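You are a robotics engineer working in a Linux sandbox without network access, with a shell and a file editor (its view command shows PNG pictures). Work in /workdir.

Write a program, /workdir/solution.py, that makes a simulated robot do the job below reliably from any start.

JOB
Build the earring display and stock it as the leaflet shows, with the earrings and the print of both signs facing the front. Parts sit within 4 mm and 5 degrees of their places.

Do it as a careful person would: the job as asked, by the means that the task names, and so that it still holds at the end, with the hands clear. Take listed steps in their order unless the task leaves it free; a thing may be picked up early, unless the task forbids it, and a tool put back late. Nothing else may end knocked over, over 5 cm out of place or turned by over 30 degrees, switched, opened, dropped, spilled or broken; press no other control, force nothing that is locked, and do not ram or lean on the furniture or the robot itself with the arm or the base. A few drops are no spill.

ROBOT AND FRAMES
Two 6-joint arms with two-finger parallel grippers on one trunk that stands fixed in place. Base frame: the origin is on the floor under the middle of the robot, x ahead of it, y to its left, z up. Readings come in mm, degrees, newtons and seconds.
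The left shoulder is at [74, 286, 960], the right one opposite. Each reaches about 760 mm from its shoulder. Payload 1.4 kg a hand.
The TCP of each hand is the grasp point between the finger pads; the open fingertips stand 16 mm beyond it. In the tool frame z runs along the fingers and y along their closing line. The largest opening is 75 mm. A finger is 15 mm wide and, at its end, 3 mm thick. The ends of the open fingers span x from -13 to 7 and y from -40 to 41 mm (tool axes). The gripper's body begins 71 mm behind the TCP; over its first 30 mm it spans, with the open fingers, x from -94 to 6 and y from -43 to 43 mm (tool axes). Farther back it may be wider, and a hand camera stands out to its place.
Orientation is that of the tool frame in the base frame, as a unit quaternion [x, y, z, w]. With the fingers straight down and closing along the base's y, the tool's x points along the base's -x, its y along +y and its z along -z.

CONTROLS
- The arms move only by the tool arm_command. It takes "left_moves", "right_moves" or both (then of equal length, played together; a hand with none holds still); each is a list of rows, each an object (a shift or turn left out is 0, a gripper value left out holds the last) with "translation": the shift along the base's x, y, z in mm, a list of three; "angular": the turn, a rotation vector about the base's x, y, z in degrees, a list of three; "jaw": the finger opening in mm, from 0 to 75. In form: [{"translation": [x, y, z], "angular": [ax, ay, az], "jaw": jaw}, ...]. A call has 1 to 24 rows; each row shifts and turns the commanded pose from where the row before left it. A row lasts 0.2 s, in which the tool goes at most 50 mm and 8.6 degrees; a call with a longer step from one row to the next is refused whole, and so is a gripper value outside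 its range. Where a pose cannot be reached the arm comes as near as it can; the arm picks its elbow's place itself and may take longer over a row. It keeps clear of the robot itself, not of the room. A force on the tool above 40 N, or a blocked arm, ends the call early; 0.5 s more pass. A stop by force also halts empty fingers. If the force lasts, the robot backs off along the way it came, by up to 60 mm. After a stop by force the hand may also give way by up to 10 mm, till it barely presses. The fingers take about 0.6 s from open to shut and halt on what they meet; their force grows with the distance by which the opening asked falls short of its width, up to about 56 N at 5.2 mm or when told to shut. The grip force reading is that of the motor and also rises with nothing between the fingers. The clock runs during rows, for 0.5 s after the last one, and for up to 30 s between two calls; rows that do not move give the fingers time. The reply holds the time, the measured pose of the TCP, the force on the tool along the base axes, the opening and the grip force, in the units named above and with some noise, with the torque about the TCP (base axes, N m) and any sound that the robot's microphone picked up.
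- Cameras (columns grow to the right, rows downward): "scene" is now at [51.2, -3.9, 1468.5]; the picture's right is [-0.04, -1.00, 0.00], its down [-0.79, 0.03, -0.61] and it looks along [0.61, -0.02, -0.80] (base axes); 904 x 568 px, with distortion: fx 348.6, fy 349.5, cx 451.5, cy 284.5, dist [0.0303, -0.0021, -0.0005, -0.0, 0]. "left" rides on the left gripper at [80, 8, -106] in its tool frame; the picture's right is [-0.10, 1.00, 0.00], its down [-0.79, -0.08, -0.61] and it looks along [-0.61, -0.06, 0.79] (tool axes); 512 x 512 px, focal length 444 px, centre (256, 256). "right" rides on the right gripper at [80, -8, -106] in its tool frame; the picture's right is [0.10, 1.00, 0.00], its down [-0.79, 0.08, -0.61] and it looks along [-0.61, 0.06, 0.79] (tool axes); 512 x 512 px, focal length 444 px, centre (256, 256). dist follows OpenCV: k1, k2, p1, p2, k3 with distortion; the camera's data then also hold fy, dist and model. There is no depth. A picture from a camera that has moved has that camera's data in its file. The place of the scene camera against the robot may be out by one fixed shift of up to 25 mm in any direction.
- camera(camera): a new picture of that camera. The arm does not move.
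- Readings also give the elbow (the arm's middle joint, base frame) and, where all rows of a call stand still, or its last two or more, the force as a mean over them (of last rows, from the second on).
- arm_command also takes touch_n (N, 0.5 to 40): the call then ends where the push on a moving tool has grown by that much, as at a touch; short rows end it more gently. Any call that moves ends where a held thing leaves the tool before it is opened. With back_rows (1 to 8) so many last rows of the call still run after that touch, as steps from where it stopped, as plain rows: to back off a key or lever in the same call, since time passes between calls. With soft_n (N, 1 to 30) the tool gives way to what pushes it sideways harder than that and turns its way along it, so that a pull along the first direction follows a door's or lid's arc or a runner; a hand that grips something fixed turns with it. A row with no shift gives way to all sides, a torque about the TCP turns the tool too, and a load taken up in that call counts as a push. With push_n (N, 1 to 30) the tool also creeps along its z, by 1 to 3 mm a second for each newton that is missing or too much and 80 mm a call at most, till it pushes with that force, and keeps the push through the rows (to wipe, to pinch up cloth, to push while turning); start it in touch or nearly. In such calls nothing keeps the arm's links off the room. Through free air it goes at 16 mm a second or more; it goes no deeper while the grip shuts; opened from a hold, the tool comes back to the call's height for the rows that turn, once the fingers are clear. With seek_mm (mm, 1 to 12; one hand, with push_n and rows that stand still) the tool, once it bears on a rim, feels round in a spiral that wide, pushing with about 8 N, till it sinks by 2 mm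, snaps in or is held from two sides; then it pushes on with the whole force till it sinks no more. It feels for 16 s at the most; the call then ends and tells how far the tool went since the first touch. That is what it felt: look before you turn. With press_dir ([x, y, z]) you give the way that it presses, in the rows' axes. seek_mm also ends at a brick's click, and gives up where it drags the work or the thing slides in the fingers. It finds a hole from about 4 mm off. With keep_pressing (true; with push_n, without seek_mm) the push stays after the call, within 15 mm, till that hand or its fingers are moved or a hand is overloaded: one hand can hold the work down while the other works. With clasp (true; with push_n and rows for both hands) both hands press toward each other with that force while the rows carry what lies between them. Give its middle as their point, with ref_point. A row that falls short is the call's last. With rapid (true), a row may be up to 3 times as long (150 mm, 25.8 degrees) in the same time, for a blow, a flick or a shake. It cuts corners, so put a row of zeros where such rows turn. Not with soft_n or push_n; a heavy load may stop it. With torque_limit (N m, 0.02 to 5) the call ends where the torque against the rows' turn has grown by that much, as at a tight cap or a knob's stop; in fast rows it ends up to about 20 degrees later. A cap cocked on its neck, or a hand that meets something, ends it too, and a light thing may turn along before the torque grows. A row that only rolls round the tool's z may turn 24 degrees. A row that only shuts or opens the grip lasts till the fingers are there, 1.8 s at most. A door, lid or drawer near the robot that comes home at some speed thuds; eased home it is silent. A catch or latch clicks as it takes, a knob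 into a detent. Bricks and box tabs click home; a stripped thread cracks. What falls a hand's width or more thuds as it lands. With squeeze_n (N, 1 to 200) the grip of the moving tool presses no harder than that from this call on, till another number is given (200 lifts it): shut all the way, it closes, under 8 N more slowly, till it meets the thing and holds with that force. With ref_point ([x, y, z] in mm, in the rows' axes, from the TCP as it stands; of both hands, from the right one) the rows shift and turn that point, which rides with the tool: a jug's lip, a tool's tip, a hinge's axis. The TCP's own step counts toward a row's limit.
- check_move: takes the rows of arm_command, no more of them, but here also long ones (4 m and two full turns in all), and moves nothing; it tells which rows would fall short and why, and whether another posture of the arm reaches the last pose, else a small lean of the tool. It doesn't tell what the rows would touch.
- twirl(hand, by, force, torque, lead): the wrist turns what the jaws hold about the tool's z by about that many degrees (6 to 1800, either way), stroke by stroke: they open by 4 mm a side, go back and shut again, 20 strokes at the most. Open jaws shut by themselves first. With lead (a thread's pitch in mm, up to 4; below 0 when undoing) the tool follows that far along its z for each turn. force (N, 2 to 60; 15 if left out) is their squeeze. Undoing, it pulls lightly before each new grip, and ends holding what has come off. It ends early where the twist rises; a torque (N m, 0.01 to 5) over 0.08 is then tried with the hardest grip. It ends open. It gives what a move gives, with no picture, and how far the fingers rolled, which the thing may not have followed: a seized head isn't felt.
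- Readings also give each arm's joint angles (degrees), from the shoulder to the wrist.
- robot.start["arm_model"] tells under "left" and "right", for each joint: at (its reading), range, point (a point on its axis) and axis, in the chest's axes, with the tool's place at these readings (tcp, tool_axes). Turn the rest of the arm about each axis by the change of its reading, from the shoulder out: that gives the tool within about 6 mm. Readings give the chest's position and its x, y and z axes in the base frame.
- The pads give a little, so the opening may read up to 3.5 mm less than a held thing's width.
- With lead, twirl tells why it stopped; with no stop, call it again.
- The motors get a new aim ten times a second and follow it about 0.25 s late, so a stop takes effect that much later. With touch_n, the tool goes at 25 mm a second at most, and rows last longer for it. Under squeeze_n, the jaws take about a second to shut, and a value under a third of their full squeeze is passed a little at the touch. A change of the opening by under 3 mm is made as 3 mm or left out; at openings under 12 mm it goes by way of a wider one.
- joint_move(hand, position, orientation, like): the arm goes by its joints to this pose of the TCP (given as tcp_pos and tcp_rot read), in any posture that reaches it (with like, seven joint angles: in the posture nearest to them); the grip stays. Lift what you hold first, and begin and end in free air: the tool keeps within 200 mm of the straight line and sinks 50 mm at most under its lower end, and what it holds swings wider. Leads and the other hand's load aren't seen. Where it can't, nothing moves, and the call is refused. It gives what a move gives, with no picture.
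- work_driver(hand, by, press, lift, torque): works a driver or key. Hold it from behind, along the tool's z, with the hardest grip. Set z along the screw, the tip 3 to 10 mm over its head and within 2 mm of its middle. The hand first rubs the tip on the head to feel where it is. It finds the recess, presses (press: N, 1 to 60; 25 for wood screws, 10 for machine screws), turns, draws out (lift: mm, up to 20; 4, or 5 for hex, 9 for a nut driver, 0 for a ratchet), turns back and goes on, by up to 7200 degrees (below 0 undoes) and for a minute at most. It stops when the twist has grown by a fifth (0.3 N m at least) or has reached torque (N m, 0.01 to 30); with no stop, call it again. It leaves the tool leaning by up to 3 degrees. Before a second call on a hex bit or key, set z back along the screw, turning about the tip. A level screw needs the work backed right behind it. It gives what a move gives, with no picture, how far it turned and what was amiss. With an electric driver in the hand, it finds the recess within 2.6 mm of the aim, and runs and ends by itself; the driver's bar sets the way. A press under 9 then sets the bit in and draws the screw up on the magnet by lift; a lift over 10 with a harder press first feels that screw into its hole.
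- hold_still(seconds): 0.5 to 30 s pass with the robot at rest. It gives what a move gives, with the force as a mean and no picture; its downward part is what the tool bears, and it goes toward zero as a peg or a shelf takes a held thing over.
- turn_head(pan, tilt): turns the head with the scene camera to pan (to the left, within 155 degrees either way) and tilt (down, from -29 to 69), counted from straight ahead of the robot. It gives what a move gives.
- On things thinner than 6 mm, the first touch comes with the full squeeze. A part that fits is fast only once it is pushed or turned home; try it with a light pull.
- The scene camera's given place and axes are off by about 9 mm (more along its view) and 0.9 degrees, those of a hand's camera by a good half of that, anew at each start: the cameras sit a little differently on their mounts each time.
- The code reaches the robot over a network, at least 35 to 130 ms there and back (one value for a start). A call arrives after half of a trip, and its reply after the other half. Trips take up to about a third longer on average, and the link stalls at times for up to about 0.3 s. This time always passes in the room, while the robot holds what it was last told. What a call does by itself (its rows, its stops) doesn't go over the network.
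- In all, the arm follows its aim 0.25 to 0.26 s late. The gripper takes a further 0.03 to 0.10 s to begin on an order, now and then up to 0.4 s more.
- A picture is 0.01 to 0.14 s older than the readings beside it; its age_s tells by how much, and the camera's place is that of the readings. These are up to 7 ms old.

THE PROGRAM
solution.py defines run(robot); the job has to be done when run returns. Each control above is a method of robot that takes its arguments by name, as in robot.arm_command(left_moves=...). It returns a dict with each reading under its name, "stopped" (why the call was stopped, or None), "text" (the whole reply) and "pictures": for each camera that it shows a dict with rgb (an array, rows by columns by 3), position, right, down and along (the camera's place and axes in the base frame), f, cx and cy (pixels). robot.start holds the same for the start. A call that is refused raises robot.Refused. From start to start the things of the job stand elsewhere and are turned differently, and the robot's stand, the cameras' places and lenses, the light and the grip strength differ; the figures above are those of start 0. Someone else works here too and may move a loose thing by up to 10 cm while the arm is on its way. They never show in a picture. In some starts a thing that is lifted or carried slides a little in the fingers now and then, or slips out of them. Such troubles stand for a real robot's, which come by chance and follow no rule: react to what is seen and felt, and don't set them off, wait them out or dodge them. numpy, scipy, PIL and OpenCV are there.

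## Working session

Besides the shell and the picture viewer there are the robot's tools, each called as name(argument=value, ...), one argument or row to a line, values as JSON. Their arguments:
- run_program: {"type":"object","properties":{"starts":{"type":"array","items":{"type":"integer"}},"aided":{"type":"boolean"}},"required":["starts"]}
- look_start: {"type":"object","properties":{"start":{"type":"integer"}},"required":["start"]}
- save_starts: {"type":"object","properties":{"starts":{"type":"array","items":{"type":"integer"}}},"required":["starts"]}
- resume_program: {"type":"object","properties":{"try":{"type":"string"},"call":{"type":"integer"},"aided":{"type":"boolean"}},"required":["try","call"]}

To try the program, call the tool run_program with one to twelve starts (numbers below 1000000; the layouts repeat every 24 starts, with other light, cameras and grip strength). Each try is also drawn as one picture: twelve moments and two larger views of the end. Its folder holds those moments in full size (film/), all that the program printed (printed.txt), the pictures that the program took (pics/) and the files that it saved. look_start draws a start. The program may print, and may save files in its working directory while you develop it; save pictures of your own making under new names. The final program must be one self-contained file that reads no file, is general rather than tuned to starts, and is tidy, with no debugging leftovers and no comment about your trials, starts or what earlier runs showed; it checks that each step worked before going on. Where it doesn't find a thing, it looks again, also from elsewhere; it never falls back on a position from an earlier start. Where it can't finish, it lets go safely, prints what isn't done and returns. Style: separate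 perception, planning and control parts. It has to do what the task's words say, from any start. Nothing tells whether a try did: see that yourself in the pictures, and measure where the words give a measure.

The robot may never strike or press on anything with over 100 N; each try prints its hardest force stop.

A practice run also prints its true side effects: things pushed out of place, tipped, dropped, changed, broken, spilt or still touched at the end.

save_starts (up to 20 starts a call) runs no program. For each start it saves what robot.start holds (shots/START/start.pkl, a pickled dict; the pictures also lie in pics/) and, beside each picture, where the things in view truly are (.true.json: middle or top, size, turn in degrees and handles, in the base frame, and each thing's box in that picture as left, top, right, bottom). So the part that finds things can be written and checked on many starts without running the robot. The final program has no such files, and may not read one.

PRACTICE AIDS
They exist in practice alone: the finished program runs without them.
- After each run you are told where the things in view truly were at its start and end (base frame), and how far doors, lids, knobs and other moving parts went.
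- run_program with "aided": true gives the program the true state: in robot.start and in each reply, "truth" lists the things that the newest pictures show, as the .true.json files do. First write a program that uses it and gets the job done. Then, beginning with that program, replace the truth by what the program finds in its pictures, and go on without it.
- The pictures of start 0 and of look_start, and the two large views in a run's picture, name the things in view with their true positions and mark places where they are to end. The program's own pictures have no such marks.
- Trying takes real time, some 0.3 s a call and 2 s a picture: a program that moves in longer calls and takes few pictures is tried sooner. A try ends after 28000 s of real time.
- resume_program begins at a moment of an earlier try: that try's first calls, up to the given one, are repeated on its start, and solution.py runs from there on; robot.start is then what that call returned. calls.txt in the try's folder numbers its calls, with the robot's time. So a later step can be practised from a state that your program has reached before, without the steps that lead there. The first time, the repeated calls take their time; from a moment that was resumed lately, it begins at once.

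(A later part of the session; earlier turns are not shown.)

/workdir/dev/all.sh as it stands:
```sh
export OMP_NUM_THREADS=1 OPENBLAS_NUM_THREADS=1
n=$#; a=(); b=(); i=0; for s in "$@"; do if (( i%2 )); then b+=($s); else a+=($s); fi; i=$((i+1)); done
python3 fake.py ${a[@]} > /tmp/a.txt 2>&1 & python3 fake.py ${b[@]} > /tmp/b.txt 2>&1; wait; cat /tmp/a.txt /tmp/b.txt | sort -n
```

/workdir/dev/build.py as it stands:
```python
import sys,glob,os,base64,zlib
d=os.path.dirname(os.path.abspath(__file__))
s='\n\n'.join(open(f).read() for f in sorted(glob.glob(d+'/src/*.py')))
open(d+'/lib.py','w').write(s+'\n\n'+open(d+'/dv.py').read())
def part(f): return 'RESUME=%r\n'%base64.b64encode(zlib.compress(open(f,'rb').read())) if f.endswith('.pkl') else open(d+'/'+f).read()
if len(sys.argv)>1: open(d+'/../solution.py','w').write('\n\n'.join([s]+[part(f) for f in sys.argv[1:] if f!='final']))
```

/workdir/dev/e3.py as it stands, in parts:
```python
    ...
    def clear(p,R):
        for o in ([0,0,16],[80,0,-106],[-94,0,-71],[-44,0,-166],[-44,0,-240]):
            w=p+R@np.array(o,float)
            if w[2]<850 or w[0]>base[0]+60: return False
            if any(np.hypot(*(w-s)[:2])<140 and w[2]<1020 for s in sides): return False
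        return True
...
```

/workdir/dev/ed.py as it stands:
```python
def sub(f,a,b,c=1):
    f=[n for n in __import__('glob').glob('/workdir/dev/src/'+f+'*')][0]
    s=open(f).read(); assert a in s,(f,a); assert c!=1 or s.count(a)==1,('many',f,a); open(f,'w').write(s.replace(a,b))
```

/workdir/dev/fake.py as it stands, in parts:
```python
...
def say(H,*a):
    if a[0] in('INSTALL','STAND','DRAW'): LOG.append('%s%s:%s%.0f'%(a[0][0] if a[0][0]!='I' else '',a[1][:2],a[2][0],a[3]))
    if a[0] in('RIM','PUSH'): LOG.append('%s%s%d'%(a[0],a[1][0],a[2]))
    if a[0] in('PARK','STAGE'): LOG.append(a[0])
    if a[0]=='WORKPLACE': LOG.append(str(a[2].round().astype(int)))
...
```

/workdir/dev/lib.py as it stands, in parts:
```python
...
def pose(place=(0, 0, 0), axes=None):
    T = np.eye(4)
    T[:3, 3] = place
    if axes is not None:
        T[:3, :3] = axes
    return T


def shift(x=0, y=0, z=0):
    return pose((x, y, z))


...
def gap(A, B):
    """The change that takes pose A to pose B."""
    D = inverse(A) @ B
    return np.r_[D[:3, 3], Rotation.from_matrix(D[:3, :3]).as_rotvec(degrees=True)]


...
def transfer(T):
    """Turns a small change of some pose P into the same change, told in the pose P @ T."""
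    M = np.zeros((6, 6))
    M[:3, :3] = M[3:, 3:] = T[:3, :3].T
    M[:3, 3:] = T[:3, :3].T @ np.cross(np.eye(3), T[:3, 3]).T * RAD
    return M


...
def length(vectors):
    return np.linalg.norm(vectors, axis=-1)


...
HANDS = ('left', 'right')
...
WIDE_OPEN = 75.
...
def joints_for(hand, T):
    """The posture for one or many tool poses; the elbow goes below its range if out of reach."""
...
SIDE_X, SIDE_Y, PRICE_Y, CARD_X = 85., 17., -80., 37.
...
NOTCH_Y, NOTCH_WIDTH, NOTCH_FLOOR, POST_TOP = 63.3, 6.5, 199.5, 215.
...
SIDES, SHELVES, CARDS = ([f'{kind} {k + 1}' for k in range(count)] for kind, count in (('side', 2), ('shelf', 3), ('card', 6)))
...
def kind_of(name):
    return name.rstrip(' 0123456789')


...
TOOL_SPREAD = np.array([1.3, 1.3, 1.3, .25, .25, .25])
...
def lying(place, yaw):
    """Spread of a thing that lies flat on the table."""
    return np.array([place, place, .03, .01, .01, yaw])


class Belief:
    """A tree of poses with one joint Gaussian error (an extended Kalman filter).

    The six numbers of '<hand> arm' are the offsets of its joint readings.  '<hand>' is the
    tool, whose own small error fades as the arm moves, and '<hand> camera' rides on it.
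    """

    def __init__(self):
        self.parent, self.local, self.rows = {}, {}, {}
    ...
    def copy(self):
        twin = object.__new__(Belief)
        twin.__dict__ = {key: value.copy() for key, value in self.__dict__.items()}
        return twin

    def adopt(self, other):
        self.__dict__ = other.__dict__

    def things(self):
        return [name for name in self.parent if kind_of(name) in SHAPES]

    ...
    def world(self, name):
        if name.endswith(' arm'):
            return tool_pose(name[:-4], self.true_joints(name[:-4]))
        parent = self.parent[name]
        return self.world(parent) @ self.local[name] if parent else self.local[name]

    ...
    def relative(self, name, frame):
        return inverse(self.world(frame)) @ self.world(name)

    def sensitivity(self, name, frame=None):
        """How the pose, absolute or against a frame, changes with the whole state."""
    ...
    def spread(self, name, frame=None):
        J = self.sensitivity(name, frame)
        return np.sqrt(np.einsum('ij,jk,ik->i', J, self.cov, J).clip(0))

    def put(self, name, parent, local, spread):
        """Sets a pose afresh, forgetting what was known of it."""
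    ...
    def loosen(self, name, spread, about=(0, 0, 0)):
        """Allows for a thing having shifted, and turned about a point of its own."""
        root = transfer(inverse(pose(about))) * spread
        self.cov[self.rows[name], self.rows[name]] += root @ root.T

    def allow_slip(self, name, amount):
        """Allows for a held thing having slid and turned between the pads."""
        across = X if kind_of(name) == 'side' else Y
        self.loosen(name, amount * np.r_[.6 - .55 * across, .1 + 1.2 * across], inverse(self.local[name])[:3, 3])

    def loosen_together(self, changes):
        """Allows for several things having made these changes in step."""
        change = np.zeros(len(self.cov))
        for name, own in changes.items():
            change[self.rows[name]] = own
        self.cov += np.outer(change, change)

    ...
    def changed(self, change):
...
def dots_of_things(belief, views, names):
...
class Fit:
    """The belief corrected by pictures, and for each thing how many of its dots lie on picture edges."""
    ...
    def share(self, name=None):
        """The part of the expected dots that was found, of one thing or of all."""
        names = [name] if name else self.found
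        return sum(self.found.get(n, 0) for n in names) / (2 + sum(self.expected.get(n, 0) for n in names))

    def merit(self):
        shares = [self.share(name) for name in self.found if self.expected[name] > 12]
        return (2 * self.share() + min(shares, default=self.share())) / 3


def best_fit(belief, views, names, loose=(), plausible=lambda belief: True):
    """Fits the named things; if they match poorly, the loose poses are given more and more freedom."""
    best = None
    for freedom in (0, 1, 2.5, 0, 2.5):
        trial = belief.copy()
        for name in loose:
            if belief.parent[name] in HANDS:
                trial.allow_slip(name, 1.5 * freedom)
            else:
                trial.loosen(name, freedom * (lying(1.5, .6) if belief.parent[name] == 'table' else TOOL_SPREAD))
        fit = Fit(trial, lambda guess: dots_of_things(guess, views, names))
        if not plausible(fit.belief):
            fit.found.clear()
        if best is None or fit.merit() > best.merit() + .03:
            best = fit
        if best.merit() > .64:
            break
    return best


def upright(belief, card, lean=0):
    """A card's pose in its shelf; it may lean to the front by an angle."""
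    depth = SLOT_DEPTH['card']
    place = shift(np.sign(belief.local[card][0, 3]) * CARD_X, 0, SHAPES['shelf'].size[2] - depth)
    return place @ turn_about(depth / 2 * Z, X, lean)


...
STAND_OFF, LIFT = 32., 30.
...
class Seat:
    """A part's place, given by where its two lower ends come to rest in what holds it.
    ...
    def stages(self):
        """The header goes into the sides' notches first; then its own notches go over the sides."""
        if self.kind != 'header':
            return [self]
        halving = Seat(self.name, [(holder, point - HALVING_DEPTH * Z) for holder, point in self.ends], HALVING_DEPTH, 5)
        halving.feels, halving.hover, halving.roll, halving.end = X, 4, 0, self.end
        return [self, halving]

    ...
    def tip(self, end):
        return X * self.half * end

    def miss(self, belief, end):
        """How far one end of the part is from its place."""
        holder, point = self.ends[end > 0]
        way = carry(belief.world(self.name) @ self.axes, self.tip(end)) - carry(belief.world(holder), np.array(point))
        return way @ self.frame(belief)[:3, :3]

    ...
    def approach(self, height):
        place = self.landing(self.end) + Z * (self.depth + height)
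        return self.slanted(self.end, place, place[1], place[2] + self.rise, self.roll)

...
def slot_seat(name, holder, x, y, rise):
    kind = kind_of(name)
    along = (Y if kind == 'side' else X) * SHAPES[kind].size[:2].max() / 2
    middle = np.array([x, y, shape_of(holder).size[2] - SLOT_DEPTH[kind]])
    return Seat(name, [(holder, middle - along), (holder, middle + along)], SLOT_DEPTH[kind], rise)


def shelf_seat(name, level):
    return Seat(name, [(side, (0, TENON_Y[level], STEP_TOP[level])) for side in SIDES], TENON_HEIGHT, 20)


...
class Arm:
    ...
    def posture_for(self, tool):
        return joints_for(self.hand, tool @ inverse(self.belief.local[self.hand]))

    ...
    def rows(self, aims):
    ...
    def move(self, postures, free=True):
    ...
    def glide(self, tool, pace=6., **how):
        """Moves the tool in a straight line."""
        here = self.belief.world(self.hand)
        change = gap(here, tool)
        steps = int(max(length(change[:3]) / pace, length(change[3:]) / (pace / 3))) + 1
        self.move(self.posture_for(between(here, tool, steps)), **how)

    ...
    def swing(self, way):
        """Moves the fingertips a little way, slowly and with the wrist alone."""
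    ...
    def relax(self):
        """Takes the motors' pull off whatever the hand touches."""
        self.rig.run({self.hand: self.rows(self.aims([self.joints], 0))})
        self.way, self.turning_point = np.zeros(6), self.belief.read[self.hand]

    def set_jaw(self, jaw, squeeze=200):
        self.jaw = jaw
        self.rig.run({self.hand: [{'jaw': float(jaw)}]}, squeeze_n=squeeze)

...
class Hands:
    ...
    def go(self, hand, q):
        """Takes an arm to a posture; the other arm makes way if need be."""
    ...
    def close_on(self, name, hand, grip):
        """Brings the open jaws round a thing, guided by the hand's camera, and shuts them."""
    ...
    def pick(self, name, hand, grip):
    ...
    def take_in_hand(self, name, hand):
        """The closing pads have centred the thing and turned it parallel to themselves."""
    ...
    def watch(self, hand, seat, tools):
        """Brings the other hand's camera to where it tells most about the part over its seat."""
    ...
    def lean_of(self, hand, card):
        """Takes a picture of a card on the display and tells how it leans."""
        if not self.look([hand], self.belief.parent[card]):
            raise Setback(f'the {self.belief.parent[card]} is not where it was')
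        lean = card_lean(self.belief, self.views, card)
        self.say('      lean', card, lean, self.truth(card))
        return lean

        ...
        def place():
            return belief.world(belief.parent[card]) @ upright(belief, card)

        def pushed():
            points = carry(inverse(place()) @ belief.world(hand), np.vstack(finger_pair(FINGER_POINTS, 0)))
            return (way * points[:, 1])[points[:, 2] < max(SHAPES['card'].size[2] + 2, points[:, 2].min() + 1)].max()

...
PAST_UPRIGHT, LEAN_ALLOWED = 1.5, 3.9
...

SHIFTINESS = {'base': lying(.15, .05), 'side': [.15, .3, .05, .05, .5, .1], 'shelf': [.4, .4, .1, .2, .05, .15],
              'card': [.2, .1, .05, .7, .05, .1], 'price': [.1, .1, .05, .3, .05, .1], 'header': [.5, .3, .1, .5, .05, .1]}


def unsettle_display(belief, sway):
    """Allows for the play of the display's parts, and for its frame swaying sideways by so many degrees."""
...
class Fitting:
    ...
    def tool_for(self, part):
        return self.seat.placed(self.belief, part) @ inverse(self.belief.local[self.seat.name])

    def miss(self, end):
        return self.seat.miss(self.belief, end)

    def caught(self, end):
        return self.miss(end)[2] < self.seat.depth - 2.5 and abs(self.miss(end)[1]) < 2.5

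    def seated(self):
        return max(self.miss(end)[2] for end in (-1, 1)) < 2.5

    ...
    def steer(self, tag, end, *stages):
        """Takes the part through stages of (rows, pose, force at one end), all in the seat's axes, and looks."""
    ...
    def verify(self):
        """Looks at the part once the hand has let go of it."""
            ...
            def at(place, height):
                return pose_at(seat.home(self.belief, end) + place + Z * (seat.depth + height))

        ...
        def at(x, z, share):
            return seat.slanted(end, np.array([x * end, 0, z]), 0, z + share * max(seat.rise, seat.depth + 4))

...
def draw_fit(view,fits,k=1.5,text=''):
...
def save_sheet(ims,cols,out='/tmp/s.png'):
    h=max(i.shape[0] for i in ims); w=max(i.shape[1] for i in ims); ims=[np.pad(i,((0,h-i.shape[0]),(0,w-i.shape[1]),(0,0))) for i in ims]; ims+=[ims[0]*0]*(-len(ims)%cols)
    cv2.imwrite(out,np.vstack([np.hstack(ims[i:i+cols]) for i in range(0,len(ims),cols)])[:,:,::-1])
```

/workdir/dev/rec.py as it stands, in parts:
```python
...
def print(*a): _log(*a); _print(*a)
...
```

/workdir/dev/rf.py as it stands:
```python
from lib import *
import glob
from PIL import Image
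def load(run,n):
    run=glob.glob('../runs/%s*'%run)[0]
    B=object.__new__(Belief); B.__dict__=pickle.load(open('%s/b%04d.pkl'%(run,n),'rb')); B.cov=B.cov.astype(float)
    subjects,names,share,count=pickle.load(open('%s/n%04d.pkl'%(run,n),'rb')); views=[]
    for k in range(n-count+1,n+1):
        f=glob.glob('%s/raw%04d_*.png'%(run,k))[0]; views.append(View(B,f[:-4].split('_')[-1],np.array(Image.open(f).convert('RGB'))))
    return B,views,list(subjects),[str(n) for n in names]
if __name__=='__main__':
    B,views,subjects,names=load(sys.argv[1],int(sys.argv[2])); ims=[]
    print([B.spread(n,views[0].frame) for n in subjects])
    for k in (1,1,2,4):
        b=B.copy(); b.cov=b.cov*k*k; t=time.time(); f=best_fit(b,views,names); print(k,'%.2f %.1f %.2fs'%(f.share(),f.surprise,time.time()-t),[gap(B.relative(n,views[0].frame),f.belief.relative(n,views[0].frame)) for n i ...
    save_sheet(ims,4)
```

View /tmp/s.png

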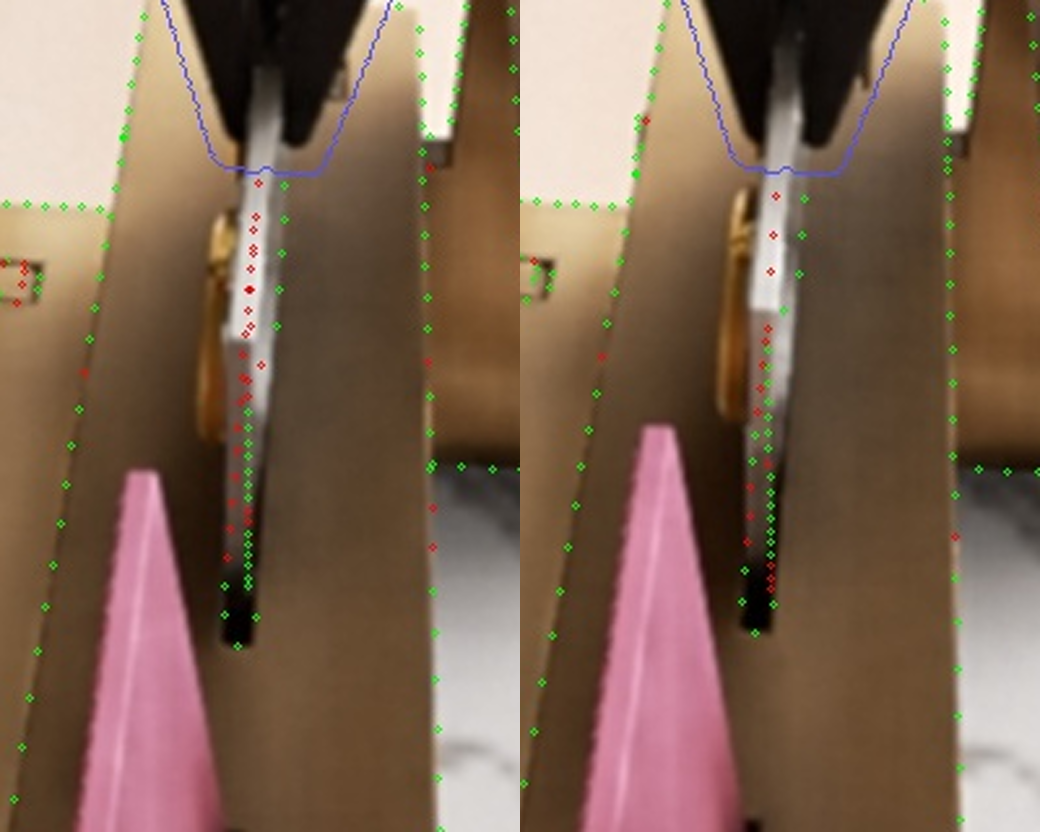

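```bash
cd /workdir/dev; grep -h -A2 -E "INSTALL (card|price)" ../runs/02[45]*/say.txt ../runs/024*/printed.txt 2>/dev/null | grep -E "held" | cut -c1-80 | head -20; cat > z1.py <<'E'
from rf import *
run=sys.argv[1]; ims=[]
for n in map(int,sys.argv[2:]):
    B,views,subj,names=load(run,n); name=subj[0]; seat=slot_seat(name,subj[1],np.sign(B.relative(name,subj[1])[0,3])*CARD_X,0,11)
    f=best_fit(B,views,names,['left','right',*subj]); print(n,'%.2f %.2f'%(f.share(),f.share(name)),seat.miss(f.belief,1),seat.miss(f.belief,-1),f.belief.spread(name,f.belief.parent[name]))
    R=[]
    for k in range(8):
        b=f.belief.copy(); b.allow_slip(name,6); b.loosen(name,[0,.5,0,.5,0,.5]); g=Fit(b,lambda guess:dots_of_things(guess,views,[name])); R.append((g.share(),g))
    for s,g in sorted(R,key=lambda r:-r[0])[::3]: print('    %.2f'%s,seat.miss(g.belief,1),seat.miss(g.belief,-1))
    g=max(R,key=lambda r:r[0])[1]; ims+=[draw_fit(v,[g],2.5)[300:900,300:900] for v in views]
save_sheet(ims[:4],2)
E
python3 z1.py 025 620 499 490 554 673
```

```text
347 held 1.10 [0.1,0.9,1.2,-0.3,0.6,1.2]
382 held 1.10 [-0.4,0.1,0.8,0.,-0.,0.]
417 held 1.10 [0.9,0.8,-0.4,-0.8,0.4,1.]
484 held 1.10 [-1.3,0.8,1.1,-0.6,0.3,1.]
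694 held 1.10 [0.4,-0.1,-0.9,0.,0.,-0.]
746 held 1.10 [-0.9,0.1,0.3,1.2,-0.1,-0.1]
792 held 1.10 [0.2,-0.1,0.3,0.4,-0.,-0.]
429 held 1.10 [-0.6,-0.1,0.1,0.2,0.2,-0.1]
464 held 1.10 [-0.9,0.1,0.8,0.1,-0.,0.]
500 held 1.10 [-0.4,0.1,1.1,0.4,0.2,-0.]
536 held 1.10 [-0.2,-0.1,-1.2,-0.2,0.3,-0.1]
570 held 1.10 [0.2,-0.,0.4,-0.1,0.5,-0.]
622 held 1.10 [-1.,0.1,1.4,-0.1,0.1,0.]
659 held 1.10 [-0.2,-0.1,0.1,-0.1,0.1,-0.]
620 0.65 0.47 [-11.7    0.47  16.04] [-10.52   0.22  27.37] [0.28 0.17 0.36 0.14 0.41 0.24]
    0.65 [-13.97  -1.55   8.94] [-12.68  -0.94  20.77]
    0.65 [-13.97  -1.55   8.94] [-12.68  -0.94  20.77]
    0.65 [-13.97  -1.55   8.94] [-12.68  -0.94  20.77]
499 0.60 0.52 [-4.68  2.19  3.68] [-3.12  1.67 16.7 ] [0.38 0.19 0.34 0.16 0.36 0.22]
    0.74 [-8.43 -0.31  0.47] [-6.67  0.7  14.22]
    0.74 [-8.43 -0.31  0.47] [-6.67  0.7  14.22]
    0.74 [-8.43 -0.31  0.47] [-6.67  0.7  14.22]
490 0.60 0.52 [-2.46  1.74 37.03] [-1.72  1.3  46.05] [0.41 0.25 0.85 0.2  0.46 0.31]
    0.66 [-2.64  1.79 37.2 ] [-1.81  1.3  46.74]
    0.66 [-2.64  1.79 37.2 ] [-1.81  1.3  46.74]
    0.66 [-2.64  1.79 37.2 ] [-1.81  1.3  46.74]
554 0.61 0.52 [-0.33  2.17 12.12] [-0.33  2.05 12.74] [0.36 0.18 0.31 0.16 0.33 0.19]
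    0.78 [-3.16 -0.47  8.18] [-3.13  1.02  9.51]
    0.78 [-3.16 -0.47  8.18] [-3.13  1.02  9.51]
    0.78 [-3.16 -0.47  8.18] [-3.13  1.02  9.51]
673 0.65 0.63 [-6.05  1.75  0.72] [-4.47  1.61 13.79] [0.29 0.21 0.24 0.17 0.31 0.26]
    0.58 [-5.62  2.5   0.12] [-4.    2.6  13.37]
    0.58 [-5.62  2.5   0.12] [-4.    2.6  13.37]
    0.58 [-5.62  2.5   0.12] [-4.    2.6  13.37]
```

View /tmp/s.png

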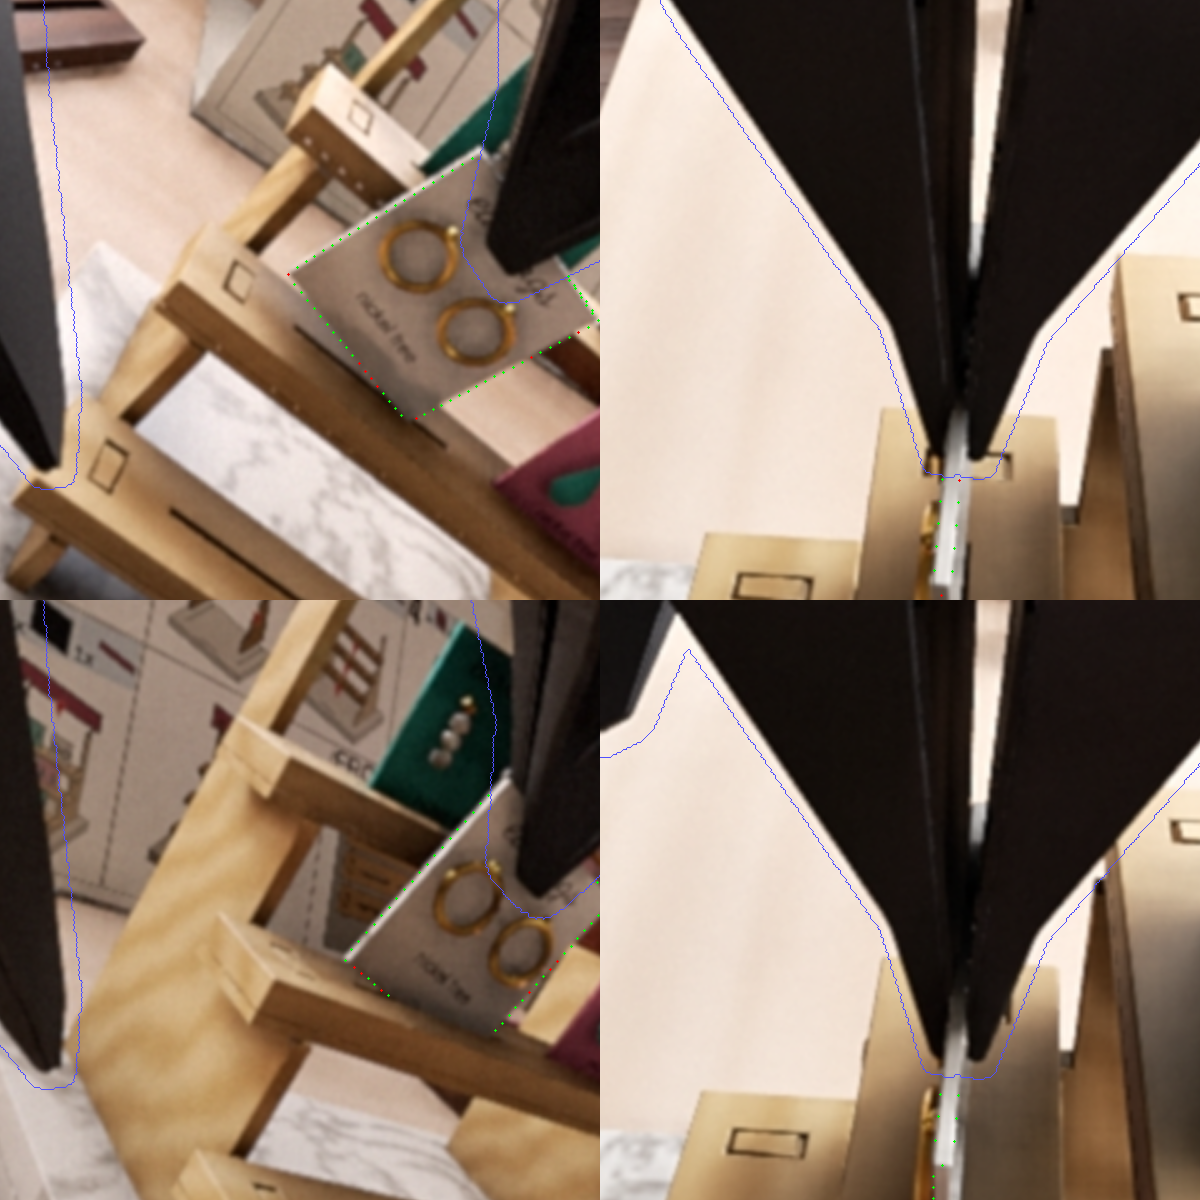

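```bash
cd /workdir/dev; for k in side shelf price header; do echo $k; cat ../runs/02[0-5]*/printed.txt ../runs/025*/say.txt ../runs/01[5-9]*/printed.txt 2>/dev/null | grep -A3 -E "INSTALL $k" | grep held | sed -E 's/.*held [0-9.]* //' | tr '\n' ' '; echo; done
python3 - <<'E'
from ed import sub
sub('d_v','''def best_fit(belief, views, names, loose=(), plausible=lambda belief: True):
    """Fits the named things; if they match poorly, the loose poses are given more and more freedom."""
    best = None
    for freedom in (0, 1, 2.5, 0, 2.5):
        trial = belief.copy()
        for name in loose:
            if belief.parent[name] in HANDS:
                trial.allow_slip(name, 1.5 * freedom)
            else:
                trial.loosen(name, freedom * (lying(1.5, .6) if belief.parent[name] == 'table' else TOOL_SPREAD))
        fit = Fit(trial, lambda guess: dots_of_things(guess, views, names))
        if not plausible(fit.belief):
            fit.found.clear()
        if best is None or fit.merit() > best.merit() + .03:
            best = fit
        if best.merit() > .64:
            break
    return best
''','''def loosened(belief, names, freedom):
    """The belief with more doubt about some poses, each in the ways that it can move."""
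    trial = belief.copy()
    for name in names:
        if name in HANDS:
            trial.loosen(name, freedom * TOOL_SPREAD)
        elif belief.parent[name] in HANDS:
            trial.allow_slip(name, 1.5 * freedom)
        elif belief.parent[name] == 'table':
            trial.loosen(name, freedom * lying(1.5, .6))
        else:
            trial.loosen(name, 2 * freedom * np.array(SHIFTINESS[kind_of(name)]))
    return trial


def best_fit(belief, views, names, loose=(), plausible=lambda belief: True):
    """Fits the named things.  If they match poorly, the loose poses get more freedom: all at once, then one by one."""
    def fitted(trial, names):
        fit = Fit(trial, lambda guess: dots_of_things(guess, views, names))
        if not plausible(fit.belief):
            fit.found.clear()
        return fit

    best = fitted(belief, names)
    for freedom in (1, 2.5, 0, 2.5):
        if best.merit() < .64:
            fit = fitted(loosened(belief, loose, freedom), names)
            best = fit if fit.merit() > best.merit() + .03 else best
    for name in loose:
        if best.share() > .35 and best.expected.get(name, 0) > 12 and best.share(name) < .66:
            alone = fitted(loosened(best.belief, [name], 4), [name])
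            if alone.share() > best.share(name) + .06:
                best = max(best, fitted(loosened(alone.belief, loose, .3), names), key=Fit.merit)
    return best
''')
sub('h_s','''SHIFTINESS = {'base': lying(.15, .05), 'side': [.15, .3, .05, .05, .5, .1], 'shelf': [.4, .4, .1, .2, .05, .15],
              'card': [.2, .1, .05, .7, .05, .1], 'price': [.1, .1, .05, .3, .05, .1], 'header': [.5, .3, .1, .5, .05, .1]}


''','')
sub('c_b','''class Belief:''','''# How much each kind of part moves in its seat when the display is touched.
SHIFTINESS = {'base': lying(.15, .05), 'side': [.15, .3, .05, .05, .5, .1], 'shelf': [.4, .4, .1, .2, .05, .15],
              'card': [.2, .1, .05, .7, .05, .1], 'price': [.1, .1, .05, .3, .05, .1], 'header': [.5, .3, .1, .5, .05, .1]}


class Belief:''')
E
python3 build.py; cat > z2.py <<'E'
from rf import *
run=sys.argv[1]
for n in map(int,sys.argv[2:]):
    B,views,subj,names=load(run,n); name=subj[0]; k=kind_of(name)
    seat=slot_seat(name,subj[1],np.sign(B.relative(name,subj[1])[0,3])*CARD_X,0,11) if k=='card' else shelf_seat(name,int(round((B.relative(name,'base')[1,3]-SIDE_Y+52)/42.4))) if k=='shelf' else Seat('header',[(s,(0,NOTCH_Y,NOTCH_FLOOR)) for s in SIDES],15,14)
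    t=time.time(); f=best_fit(B,views,names,['left','right',*subj],seat.possible); print(n,'%.2f'%f.share(),['%.2f'%f.share(s) for s in subj],seat.miss(f.belief,-1).round(1),seat.miss(f.belief,1).round(1),np.array([gap(np.eye(4),f.belief.local[n])[4] for n in SIDES]),'%.1fs'%(time.time()-t))
E
python3 z2.py 025 181 196 199 202 205 208 211 222 237 240 243 246 499 554 620 847 850 859 862 865 880 883 886 889
```

```text
side
[-1.,0.,1.1,-0.1,0.4,0.2] [2.3,0.,1.,-0.1,0.2,-0.2] [0.4,-0.,0.3,0.3,0.3,0.1] [-4.3,0.3,2.4,-0.6,-6.3,-1.3] [-0.2,-0.,-0.2,-0.,-0.1,0.2] [-1.,0.,-2.8,-0.1,0.,-0.] [-0.8,0.,-0.6,-0.1,-0.,-0.1] [-0.7,-0.1,-0.2,-0.1,-0.2,-0.2] [-0.7,0.1,-0.4,-0.,-0.5,-0.] [0.7,0.,-1.9,-0.2,0.,-0.2] [-1.7,-0.,-1.1,-0.2,-0.6,-0.2] [-1.,-0.,1.1,-0.2,-0.1,-0.1] [-0.6,-0.,-1.9,-0.2,-0.4,-0.1] 
shelf
[0.,0.2,-0.,0.2,-0.,-0.] [-0.4,0.1,-0.,0.2,-0.,0.5] [-3.5,0.2,2.,0.1,0.4,-0.1] [-0.8,-0.,0.2,0.1,0.7,-0.1] [2.6,-0.2,0.4,-0.,1.7,-0.2] [1.4,-0.,0.7,0.1,0.4,-0.2] [1.1,-0.1,0.2,0.1,0.3,-0.] [-0.7,-0.1,0.5,-0.,-0.4,0.1] [0.6,0.,-0.1,-0.1,0.2,-0.2] [0.1,-0.,-0.4,0.,0.2,0.1] [-1.6,0.1,-0.6,0.1,-0.5,-0.] [1.7,0.1,0.4,-0.,0.4,-0.3] [-0.7,0.2,0.5,0.2,-0.4,0.3] 
price
[0.6,-0.3,1.2,1.1,0.3,-0.5] [-0.2,-0.1,0.1,-0.1,0.1,-0.] [0.2,-0.1,0.3,0.4,-0.,-0.] 
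header
[-3.1,0.5,-1.,0.1,-1.1,0.2] [1.5,0.3,3.,0.2,-2.9,0.2] [1.8,0.5,2.1,0.3,4.1,0.1] 
181 0.79 ['0.79', '0.78', '0.77'] [-1.1  3.5 36.2] [-1.5  3.2 54.6] [-0.96 -3.05] 0.3s
196 0.78 ['0.81', '0.63', '0.78'] [ 2.2 -2.5  5.2] [-2.1  1.2 12.4] [-2.82  0.6 ] 0.2s
199 0.78 ['0.81', '0.66', '0.79'] [ 1.8 -2.1  3.7] [-0.8 -0.9  6. ] [-2.62 -1.51] 0.2s
202 0.76 ['0.77', '0.54', '0.79'] [ 1.7 -1.7  2.8] [-0.6 -0.7  0.5] [-0.55  0.12] 0.2s
205 0.77 ['0.77', '0.67', '0.80'] [ 2.3 -2.2  1.4] [-0.4 -1.9  0.9] [-2.   -1.01] 0.3s
208 0.77 ['0.77', '0.68', '0.80'] [ 2.5 -2.3  1.4] [-0.3 -1.8  0.9] [-2.4  -1.54] 0.4s
211 0.77 ['0.76', '0.66', '0.80'] [ 2.2 -2.1  1.3] [-0.3 -2.1  1. ] [-2.66 -1.54] 0.3s
222 0.75 ['0.81', '0.72', '0.70'] [-0.8  2.9 35.6] [-3.4  3.7 56.4] [-2.51 -0.88] 0.2s
237 0.79 ['0.85', '0.62', '0.70'] [ 0.8 -0.6  5.5] [-1.7  2.3 12.2] [-3.32 -0.01] 0.2s
240 0.79 ['0.85', '0.63', '0.70'] [ 1.  -0.2  2. ] [-0.6 -0.1  3.7] [-4.23 -1.99] 0.2s
243 0.78 ['0.79', '0.65', '0.72'] [1.2 0.  1.3] [-0.5  0.4  0.6] [-5.18 -2.86] 0.2s
246 0.78 ['0.80', '0.66', '0.70'] [ 1.9 -0.7  1.4] [0.2 0.5 0.3] [-2.58 -0.21] 0.1s
499 0.61 ['0.69', '0.49'] [-5.3 -0.1 13.7] [-7.  -0.3  0.1] [0.03 0.04] 1.9s
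554 0.60 ['0.53', '0.45'] [-0.3  2.  12.8] [-0.3  2.1 12.1] [ 0.04 -0.22] 1.9s
620 0.66 ['0.65', '0.58'] [-12.5  -0.6  20.6] [-13.8  -1.6   8.9] [-0.23 -0.19] 2.0s
847 0.68 ['0.82', '0.71', '0.60'] [ 7.7  2.2 51.5] [ 5.7  0.9 32.4] [-0.14  0.28] 1.8s
850 0.67 ['0.78', '0.67', '0.57'] [21.4  4.1 32.8] [17.1 -0.5 19.7] [0.09 0.79] 1.6s
859 0.67 ['0.74', '0.77', '0.60'] [10.1  1.3 45.9] [ 9.6  3.3 29.5] [ 0.38 -0.77] 1.8s
862 0.66 ['0.72', '0.73', '0.59'] [13.3  1.6 39. ] [15.2 11.4 20.7] [ 0.58 -0.73] 1.8s
865 0.64 ['0.66', '0.76', '0.52'] [13.1  3.  31.6] [10.   6.3 16.6] [-0.28  0.23] 1.9s
880 0.64 ['0.72', '0.69', '0.52'] [1.8 1.5 5.9] [-0.7 -0.7  1.7] [0.98 3.26] 1.4s
883 0.64 ['0.74', '0.74', '0.41'] [ 1.3 -0.5 -7. ] [-2.2 -1.3 -6.2] [0.8  3.21] 1.5s
886 0.63 ['0.74', '0.72', '0.40'] [  1.5  -0.3 -10.8] [-1.9 -1.1 -9.8] [1.07 3.3 ] 1.6s
889 0.61 ['0.71', '0.72', '0.37'] [  0.7  -0.4 -10.9] [-3.8 -2.3 -9.3] [-0.56  2.02] 1.6s
```

```bash
cd /workdir/dev; python3 - <<'E'
from ed import sub
# belief
sub('c_b','''        J = np.vstack([J[:2] - np.outer(eye[:2] / eye[2], J[2]), J[5]])
        self.cov = self.cov - self.cov @ J.T @ np.linalg.solve(J @ self.cov @ J.T + np.diag([9, 9, 2.]), J @ self.cov)
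''','''        self.take_in(np.vstack([J[:2] - np.outer(eye[:2] / eye[2], J[2]), J[5]]), np.zeros(3), (3, 3, 1.4))

    def take_in(self, J, surprise, spread):
        """Takes in measurements that change by J with the state and are off what was believed by a surprise."""
        gain = np.linalg.solve(J @ self.cov @ J.T + np.diag(np.square(spread)), J @ self.cov).T
        self.cov = self.cov - gain @ J @ self.cov
        self.adopt(self.changed(gain @ surprise))
''')
sub('f_s','''    def concern(self, belief):
        """How the two ends' misses change with the state."""
        return np.vstack([(transfer(self.axes @ pose(self.tip(end))) @ belief.sensitivity(self.name, holder))[:3]
                          * [[1 if self.bridges else .6], [1], [.7]] for end, (holder, _) in zip((-1, 1), self.ends)])
''','''    def sensitivity(self, belief):
        """How the two ends' misses change with the state."""
        return np.vstack([(transfer(self.axes @ pose(self.tip(end))) @ belief.sensitivity(self.name, holder))[:3]
                          for end, (holder, _) in zip((-1, 1), self.ends)])

    def concern(self, belief):
        return self.sensitivity(belief) * np.c_[[1 if self.bridges else .6, 1, .7] * 2]

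    def bind(self, belief):
        """Takes in that both ends of the part lie in their places, up to their play."""
        belief.take_in(self.sensitivity(belief), -np.r_[self.miss(belief, -1), self.miss(belief, 1)], (.7, 1, .4) * 2)
''')
sub('h_s','''def unsettle_display(belief, sway):
    """Allows for the play of the display's parts, and for its frame swaying sideways by so many degrees."""''',
'''def unsettle_display(belief, filled, sway):
    """Allows for the play of the parts in the filled seats, and for the frame swaying sideways by so many degrees."""''')
sub('h_s','''    belief.loosen_together(together)
''','''    belief.loosen_together(together)
    for seat in filled:
        if seat.kind != 'card':
            seat.stages()[-1].bind(belief)
''')
sub('h_s',"self.fence, self.views = None, []","self.fence, self.views, self.filled = None, [], []")
sub('h_s',"unsettle_display(later, 1.5)","unsettle_display(later, self.filled, 1.5)")
sub('h_s',"unsettle_display(belief, .5)","unsettle_display(belief, self.filled, .5)")
sub('h_s',"unsettle_display(belief, sway if","unsettle_display(belief, self.hands.filled, sway if")
sub('h_s',"            unsettle_display(belief, 1.5)","            unsettle_display(belief, hands.filled, 1.5)")
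sub('j_j',"unsettle_display(belief, .5)","unsettle_display(belief, hands.filled, .5)")
sub('h_s',"np.r_[1.2 - .9 * across, .5 + .7 * across]","np.r_[1.2 - 1.05 * across, .2 + across]")
# level
sub('h_s','''        along = 2 * end * X
        self.steer('level', end, (4, at(1, 2, 1), along), (3, at(1, 1, .5), along - Z + .7 * Y),
                   (3, at(1, 0, .2), .7 * along - Z - .7 * Y), (2, at(0, 0, 0), -2 * Z))''',
'''        along, height = 2.5 * end * X, self.miss(end)[2].clip(0, 3) + 1.5
        self.steer('level', end, (4, at(1.5, height, 1), along), (3, at(1.5, height, .75), along),
                   (3, at(1.5, 1, .5), along - Z + .7 * Y), (3, at(1, 0, .2), .7 * along - Z - .7 * Y), (2, at(0, 0, 0), -2 * Z))''')
# refit in place
sub('h_s','''    def run(self):
        seat, hands = self.seat, self.hands
        hands.go(self.hand, self.arm.posture_for(self.tool_for(seat.approach(25))))
        hands.watch(''','''    def run(self):
        seat, hands = self.seat, self.hands
        if not (self.caught(-1) and self.caught(1) and abs(self.miss(1)[0]) < 10):
            hands.go(self.hand, self.arm.posture_for(self.tool_for(seat.approach(25))))
        hands.watch(''')
sub('h_s','''        self.verify()

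    def enter''','''        self.verify()
        hands.filled.append(seat)

    def enter''')
sub('h_s','''    def pick(self, name, hand, grip):
        arm, belief = self.arms[hand], self.belief
        self.close_on(name, hand, grip)
        self.take_in_hand(name, hand)
        arm.relax()
        arm.glide(shift(z=LIFT) @ belief.world(hand), 5, free=False)
''','''    def pick(self, name, hand, grip, lift=LIFT):
        arm, belief = self.arms[hand], self.belief
        self.close_on(name, hand, grip)
        self.take_in_hand(name, hand)
        arm.relax()
        if lift:
            arm.glide(shift(z=lift) @ belief.world(hand), 5, free=False)
''')
sub('j_j',"hands.pick(seat.name, hand, grip)\n        Fitting","hands.pick(seat.name, hand, grip, 0 if seat.holds(belief) else LIFT)\n        Fitting")
sub('h_s',"if not (self.caught(-1) and self.caught(1) and abs(self.miss(1)[0]) < 10):","if not seat.holds(self.belief):")
sub('h_s','''        return self.miss(end)[2] < self.seat.depth - 2.5 and abs(self.miss(end)[1]) < 2.5
''','''        return self.seat.caught(self.belief, end)
''')
sub('f_s','''    def possible(self''','''    def caught(self, belief, end):
        along, across, height = self.miss(belief, end)
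        return abs(along) < 20 and abs(across) < 2.5 and -15 < height < self.depth - 2.5

    def holds(self, belief):
        return self.caught(belief, -1) and self.caught(belief, 1)

    def possible(self''')
sub('h_s',"if self.caught(first) and self.caught(second) and not self.seated():","if seat.holds(self.belief) and not self.seated():")
# stand up
sub('h_s','''        missing = PAST_UPRIGHT - pushed()
        for _ in range(3):
            arm.swing(way * missing * place()[:3, 1])
            lean = self.lean_of(hand, card)
            missing = min(PAST_UPRIGHT + 1.5 - pushed(), 0 if lean is None else 2.2 + way * lean)
            self.say('    pushed', float(pushed()), missing, gap(place() @ poke, belief.world(hand)))
            if missing < 1.2:
                break
        arm.swing(-8 * way * place()[:3, 1])
        arm.glide(belief.world(hand) @ shift(z=-16), 4)
''','''        missing = -2.5 - pushed()
        for _ in range(7):
            arm.swing(way * missing * place()[:3, 1])
            lean = self.lean_of(hand, card)
            missing = .1 - pushed() if lean is None else min(1.2 - pushed(), .85 * (PAST_UPRIGHT + way * lean))
            self.say('    pushed', float(pushed()), missing, gap(place() @ poke, belief.world(hand)))
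            if missing < .45:
                break
            missing = min(missing, max(1, .6 * missing))
        arm.swing(-10 * way * place()[:3, 1])
        arm.glide(belief.world(hand) @ shift(z=-STAND_OFF), 4)
''')
sub('h_s',"PAST_UPRIGHT, LEAN_ALLOWED = 1.5, 3.9","PAST_UPRIGHT, LEAN_ALLOWED = 2.4, 3.9")
sub('d_v','''    belief.put(card, belief.parent[card], upright(belief, card, lean), spread)
    return lean''','''    belief.put(card, belief.parent[card], upright(belief, card, lean), spread)
    return lean - LEAN_BIAS''')
sub('b_m',"CARD_LEAN = 6.","CARD_LEAN, LEAN_BIAS = 6., .6")
sub('g_c','''        """Moves the fingertips a little way, slowly and with the wrist alone."""''','''        """Moves the fingertips a little way, slowly and with the wrist alone.  Its dead band is not led."""''')
sub('g_c','''        shares = np.r_[np.linspace(0, 1, int(length(way) / .6) + 3)[1:], 1]
        self.turning_point = self.belief.read[self.hand]
        aims = self.aims(self.joints + np.outer(shares, step), .8)
        self.rig.run({self.hand: self.rows(np.where(step == 0, joints_for(self.hand, self.command), aims))})
''','''        shares = np.linspace(0, 1, int(length(way) / .6) + 4)[1:]
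        self.rig.run({self.hand: self.rows(joints_for(self.hand, self.command) + np.outer(shares, step))})
        self.way, self.turning_point = np.where(step == 0, self.way, np.sign(step)), self.belief.read[self.hand]
''')
sub('j_j','''                self.rig.arms[hand].set_jaw(WIDE_OPEN)
                unsettle''','''                unsettle''')
sub('j_j',"""        for _ in range(5):
            cards = sorted""","""        for _ in range(7):
            cards = sorted""")
E
python3 build.py dv.py rec.py; bash all.sh 13 2
```

```text
2 [430  35 -90] PARK RIMl43 RIMr22 RIMl15 si:l3 si:l3 sh:l6 sh:l4 sh:l5 ca:r5 ca:r5 ca:r3 Dca:r1 STAGE ca:r2 ca:l3 ca:r3 ca:r3 pr:r2 he:r7 PUSHr9 Sca:l1 Sca:r1 Sca:r1 Sca:l1 Sca:l1 Sca:l1 3 3 3 2 2 2 t82
13 [385 -70 -93] PARK PARK RIMl16 si:l3 si:l2 sh:l4 sh:l4 sh:l5 ca:r3 ca:r3 ca:r3 ca:r3 ca:r3 Dca:r1 ca:r2 pr:r2 he:r5 PUSHr7 Sca:r1 Sca:r1 Sca:r1 Sca:r1 Sca:r1 Sca:r1 3 3 2 2 2 2 t77
```

run_program(
  starts=[2,5],
  aided=true,
)

```text
start 2: the program ran to its end; ended at 354 s after 222 calls; force stops 0; side effects: none; picture: runs/026_start2/film.png
truly, at the start (base frame, mm): display base middle [637.0, 60.0, 750.0], turned 107.0 degrees; display shelf middle [447.0, 363.0, 746.0], turned -90.0 degrees; display shelf middle [648.0, 431.0, 746.0], turned 160.0 degrees; display shelf middle [469.0, 74.0, 746.0], turned -89.0 degrees; pink earring card middle [494.0, -245.0, 774.0], turned -92.0 degrees; teal earring card middle [427.0, -155.0, 774.0], turned -92.0 degrees; white earring card middle [490.0, -331.0, 774.0], turned -92.0 degrees; pink earring card middle [420.0, -329.0, 774.0], turned -92.0 degrees; teal earring card middle [497.0, -158.0, 774.0], turned -92.0 degrees; white earring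 card middle [424.0, -242.0, 774.0], turned -92.0 degrees; header sign middle [635.0, -250.0, 766.0], turned -92.0 degrees; price sign middle [565.0, -247.0, 765.0], turned -92.0 degrees; floor fan vanes middle [537.0, -616.0, 990.0], turned to 0.0 degrees (shut 0.0, open 180.0); card rest middle [530.0, -246.0, 749.0], turned -92.0 degrees
truly, at the end (base frame, mm): display base middle [421.0, 34.0, 750.0], turned -86.0 degrees; stepped side middle [698.0, 326.0, 851.0], turned -93.0 degrees; stepped side middle [693.0, 246.0, 851.0], turned -93.0 degrees; display shelf middle [447.0, 363.0, 746.0], turned -90.0 degrees; display shelf middle [648.0, 431.0, 746.0], turned 160.0 degrees; display shelf middle [510.0, 340.0, 746.0], turned 90.0 degrees; pink earring card middle [494.0, -245.0, 774.0], turned -92.0 degrees; teal earring card middle [427.0, -155.0, 774.0], turned -92.0 degrees; white earring card middle [490.0, -331.0, 774.0], turned -92.0 degrees; pink earring card middle [420.0, -329.0, 774.0], turned -92.0 degrees; teal earring card middle [497.0, -158.0, 774.0], turned -92.0 degrees; white earring card middle [424.0, -242.0, 774.0], turned -92.0 degrees; header sign middle [635.0, -250.0, 766.0], turned -92.0 degrees; price sign middle [565.0, -247.0, 765.0], turned -92.0 degrees; floor fan vanes middle [537.0, -616.0, 990.0], turned to 0.0 degrees (shut 0.0, open 180.0); card rest middle [530.0, -246.0, 749.0], turned -92.0 degrees
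truly, parts that move: floor fan vanes turns from 0 (shut) to 180 (open) degrees: 0 at the start, 0 to 0 on the way, 0 at the end
Setback: the right camera does not find the base.
Setback: the base is not where it was.
Setback: stopped in row 9 (left hand): the held thing left the tool; the commanded pose is now the measured one.
Setback: stopped in row 7 (left hand): the held thing left the tool; the commanded pose is now the measured one.
Setback: a pose is out of reach.
The display is not finished: a pose is out of reach.

start 5: the program ran to its end; ended at 390 s after 253 calls; force stops 0; side effects: none; picture: runs/026_start5/film.png
truly, at the start (base frame, mm): display base middle [607.0, 66.0, 750.0], turned 180.0 degrees; stepped side middle [606.0, 314.0, 851.0], turned -75.0 degrees; stepped side middle [626.0, 237.0, 851.0], turned -75.0 degrees; display shelf middle [372.0, 290.0, 746.0], turned -91.0 degrees; display shelf middle [444.0, 155.0, 746.0], turned -89.0 degrees; display shelf middle [359.0, 6.0, 746.0], turned 78.0 degrees; pink earring card middle [519.0, -259.0, 774.0], turned -99.0 degrees; teal earring card middle [464.0, -162.0, 774.0], turned -99.0 degrees; white earring card middle [505.0, -345.0, 774.0], turned -99.0 degrees; pink earring card middle [436.0, -334.0, 774.0], turned -99.0 degrees; teal earring card middle [533.0, -173.0, 774.0], turned -99.0 degrees; white earring card middle [450.0, -248.0, 774.0], turned -99.0 degrees; header sign middle [659.0, -282.0, 766.0], turned -99.0 degrees; price sign middle [590.0, -271.0, 765.0], turned -99.0 degrees; floor fan vanes middle [487.0, -666.0, 990.0], turned to 0.0 degrees (shut 0.0, open 180.0); slotted rest middle [616.0, 275.0, 747.0], turned -75.0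 degrees
truly, at the end (base frame, mm): display base middle [426.0, 55.0, 750.0], turned -89.0 degrees; stepped side middle [441.0, 140.0, 856.0], turned -89.0 degrees; stepped side middle [444.0, -35.0, 856.0], turned -89.0 degrees; display shelf middle [372.0, 290.0, 746.0], turned -91.0 degrees; display shelf middle [448.0, 349.0, 746.0], turned 89.0 degrees; display shelf middle [358.0, -246.0, 746.0], turned -91.0 degrees; pink earring card middle [519.0, -259.0, 774.0], turned -99.0 degrees; teal earring card middle [464.0, -162.0, 774.0], turned -99.0 degrees; white earring card middle [505.0, -345.0, 774.0], turned -99.0 degrees; pink earring card middle [436.0, -334.0, 774.0], turned -99.0 degrees; teal earring card middle [533.0, -173.0, 774.0], turned -99.0 degrees; white earring card middle [450.0, -248.0, 774.0], turned -99.0 degrees; header sign middle [659.0, -282.0, 766.0], turned -99.0 degrees; price sign middle [590.0, -271.0, 765.0], turned -99.0 degrees; candle lid middle [450.0, 535.0, 748.0], turned -90.0 degrees; candle lid middle [450.0, 620.0, 748.0], turned -90.0 degrees
truly, parts that move: floor fan vanes turns from 0 (shut) to 180 (open) degrees: 0 at the start, 0 to 0 on the way, 0 at the end
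Setback: stopped in row 1 (left hand): the held thing left the tool; the commanded pose is now the measured one.
Setback: the shelf 1 is not seen over its place.
Setback: the shelf 1 is not seen over its place.
Setback: the shelf 1 is not seen over its place.
The display is not finished: the shelf 1 is not seen over its place.
```

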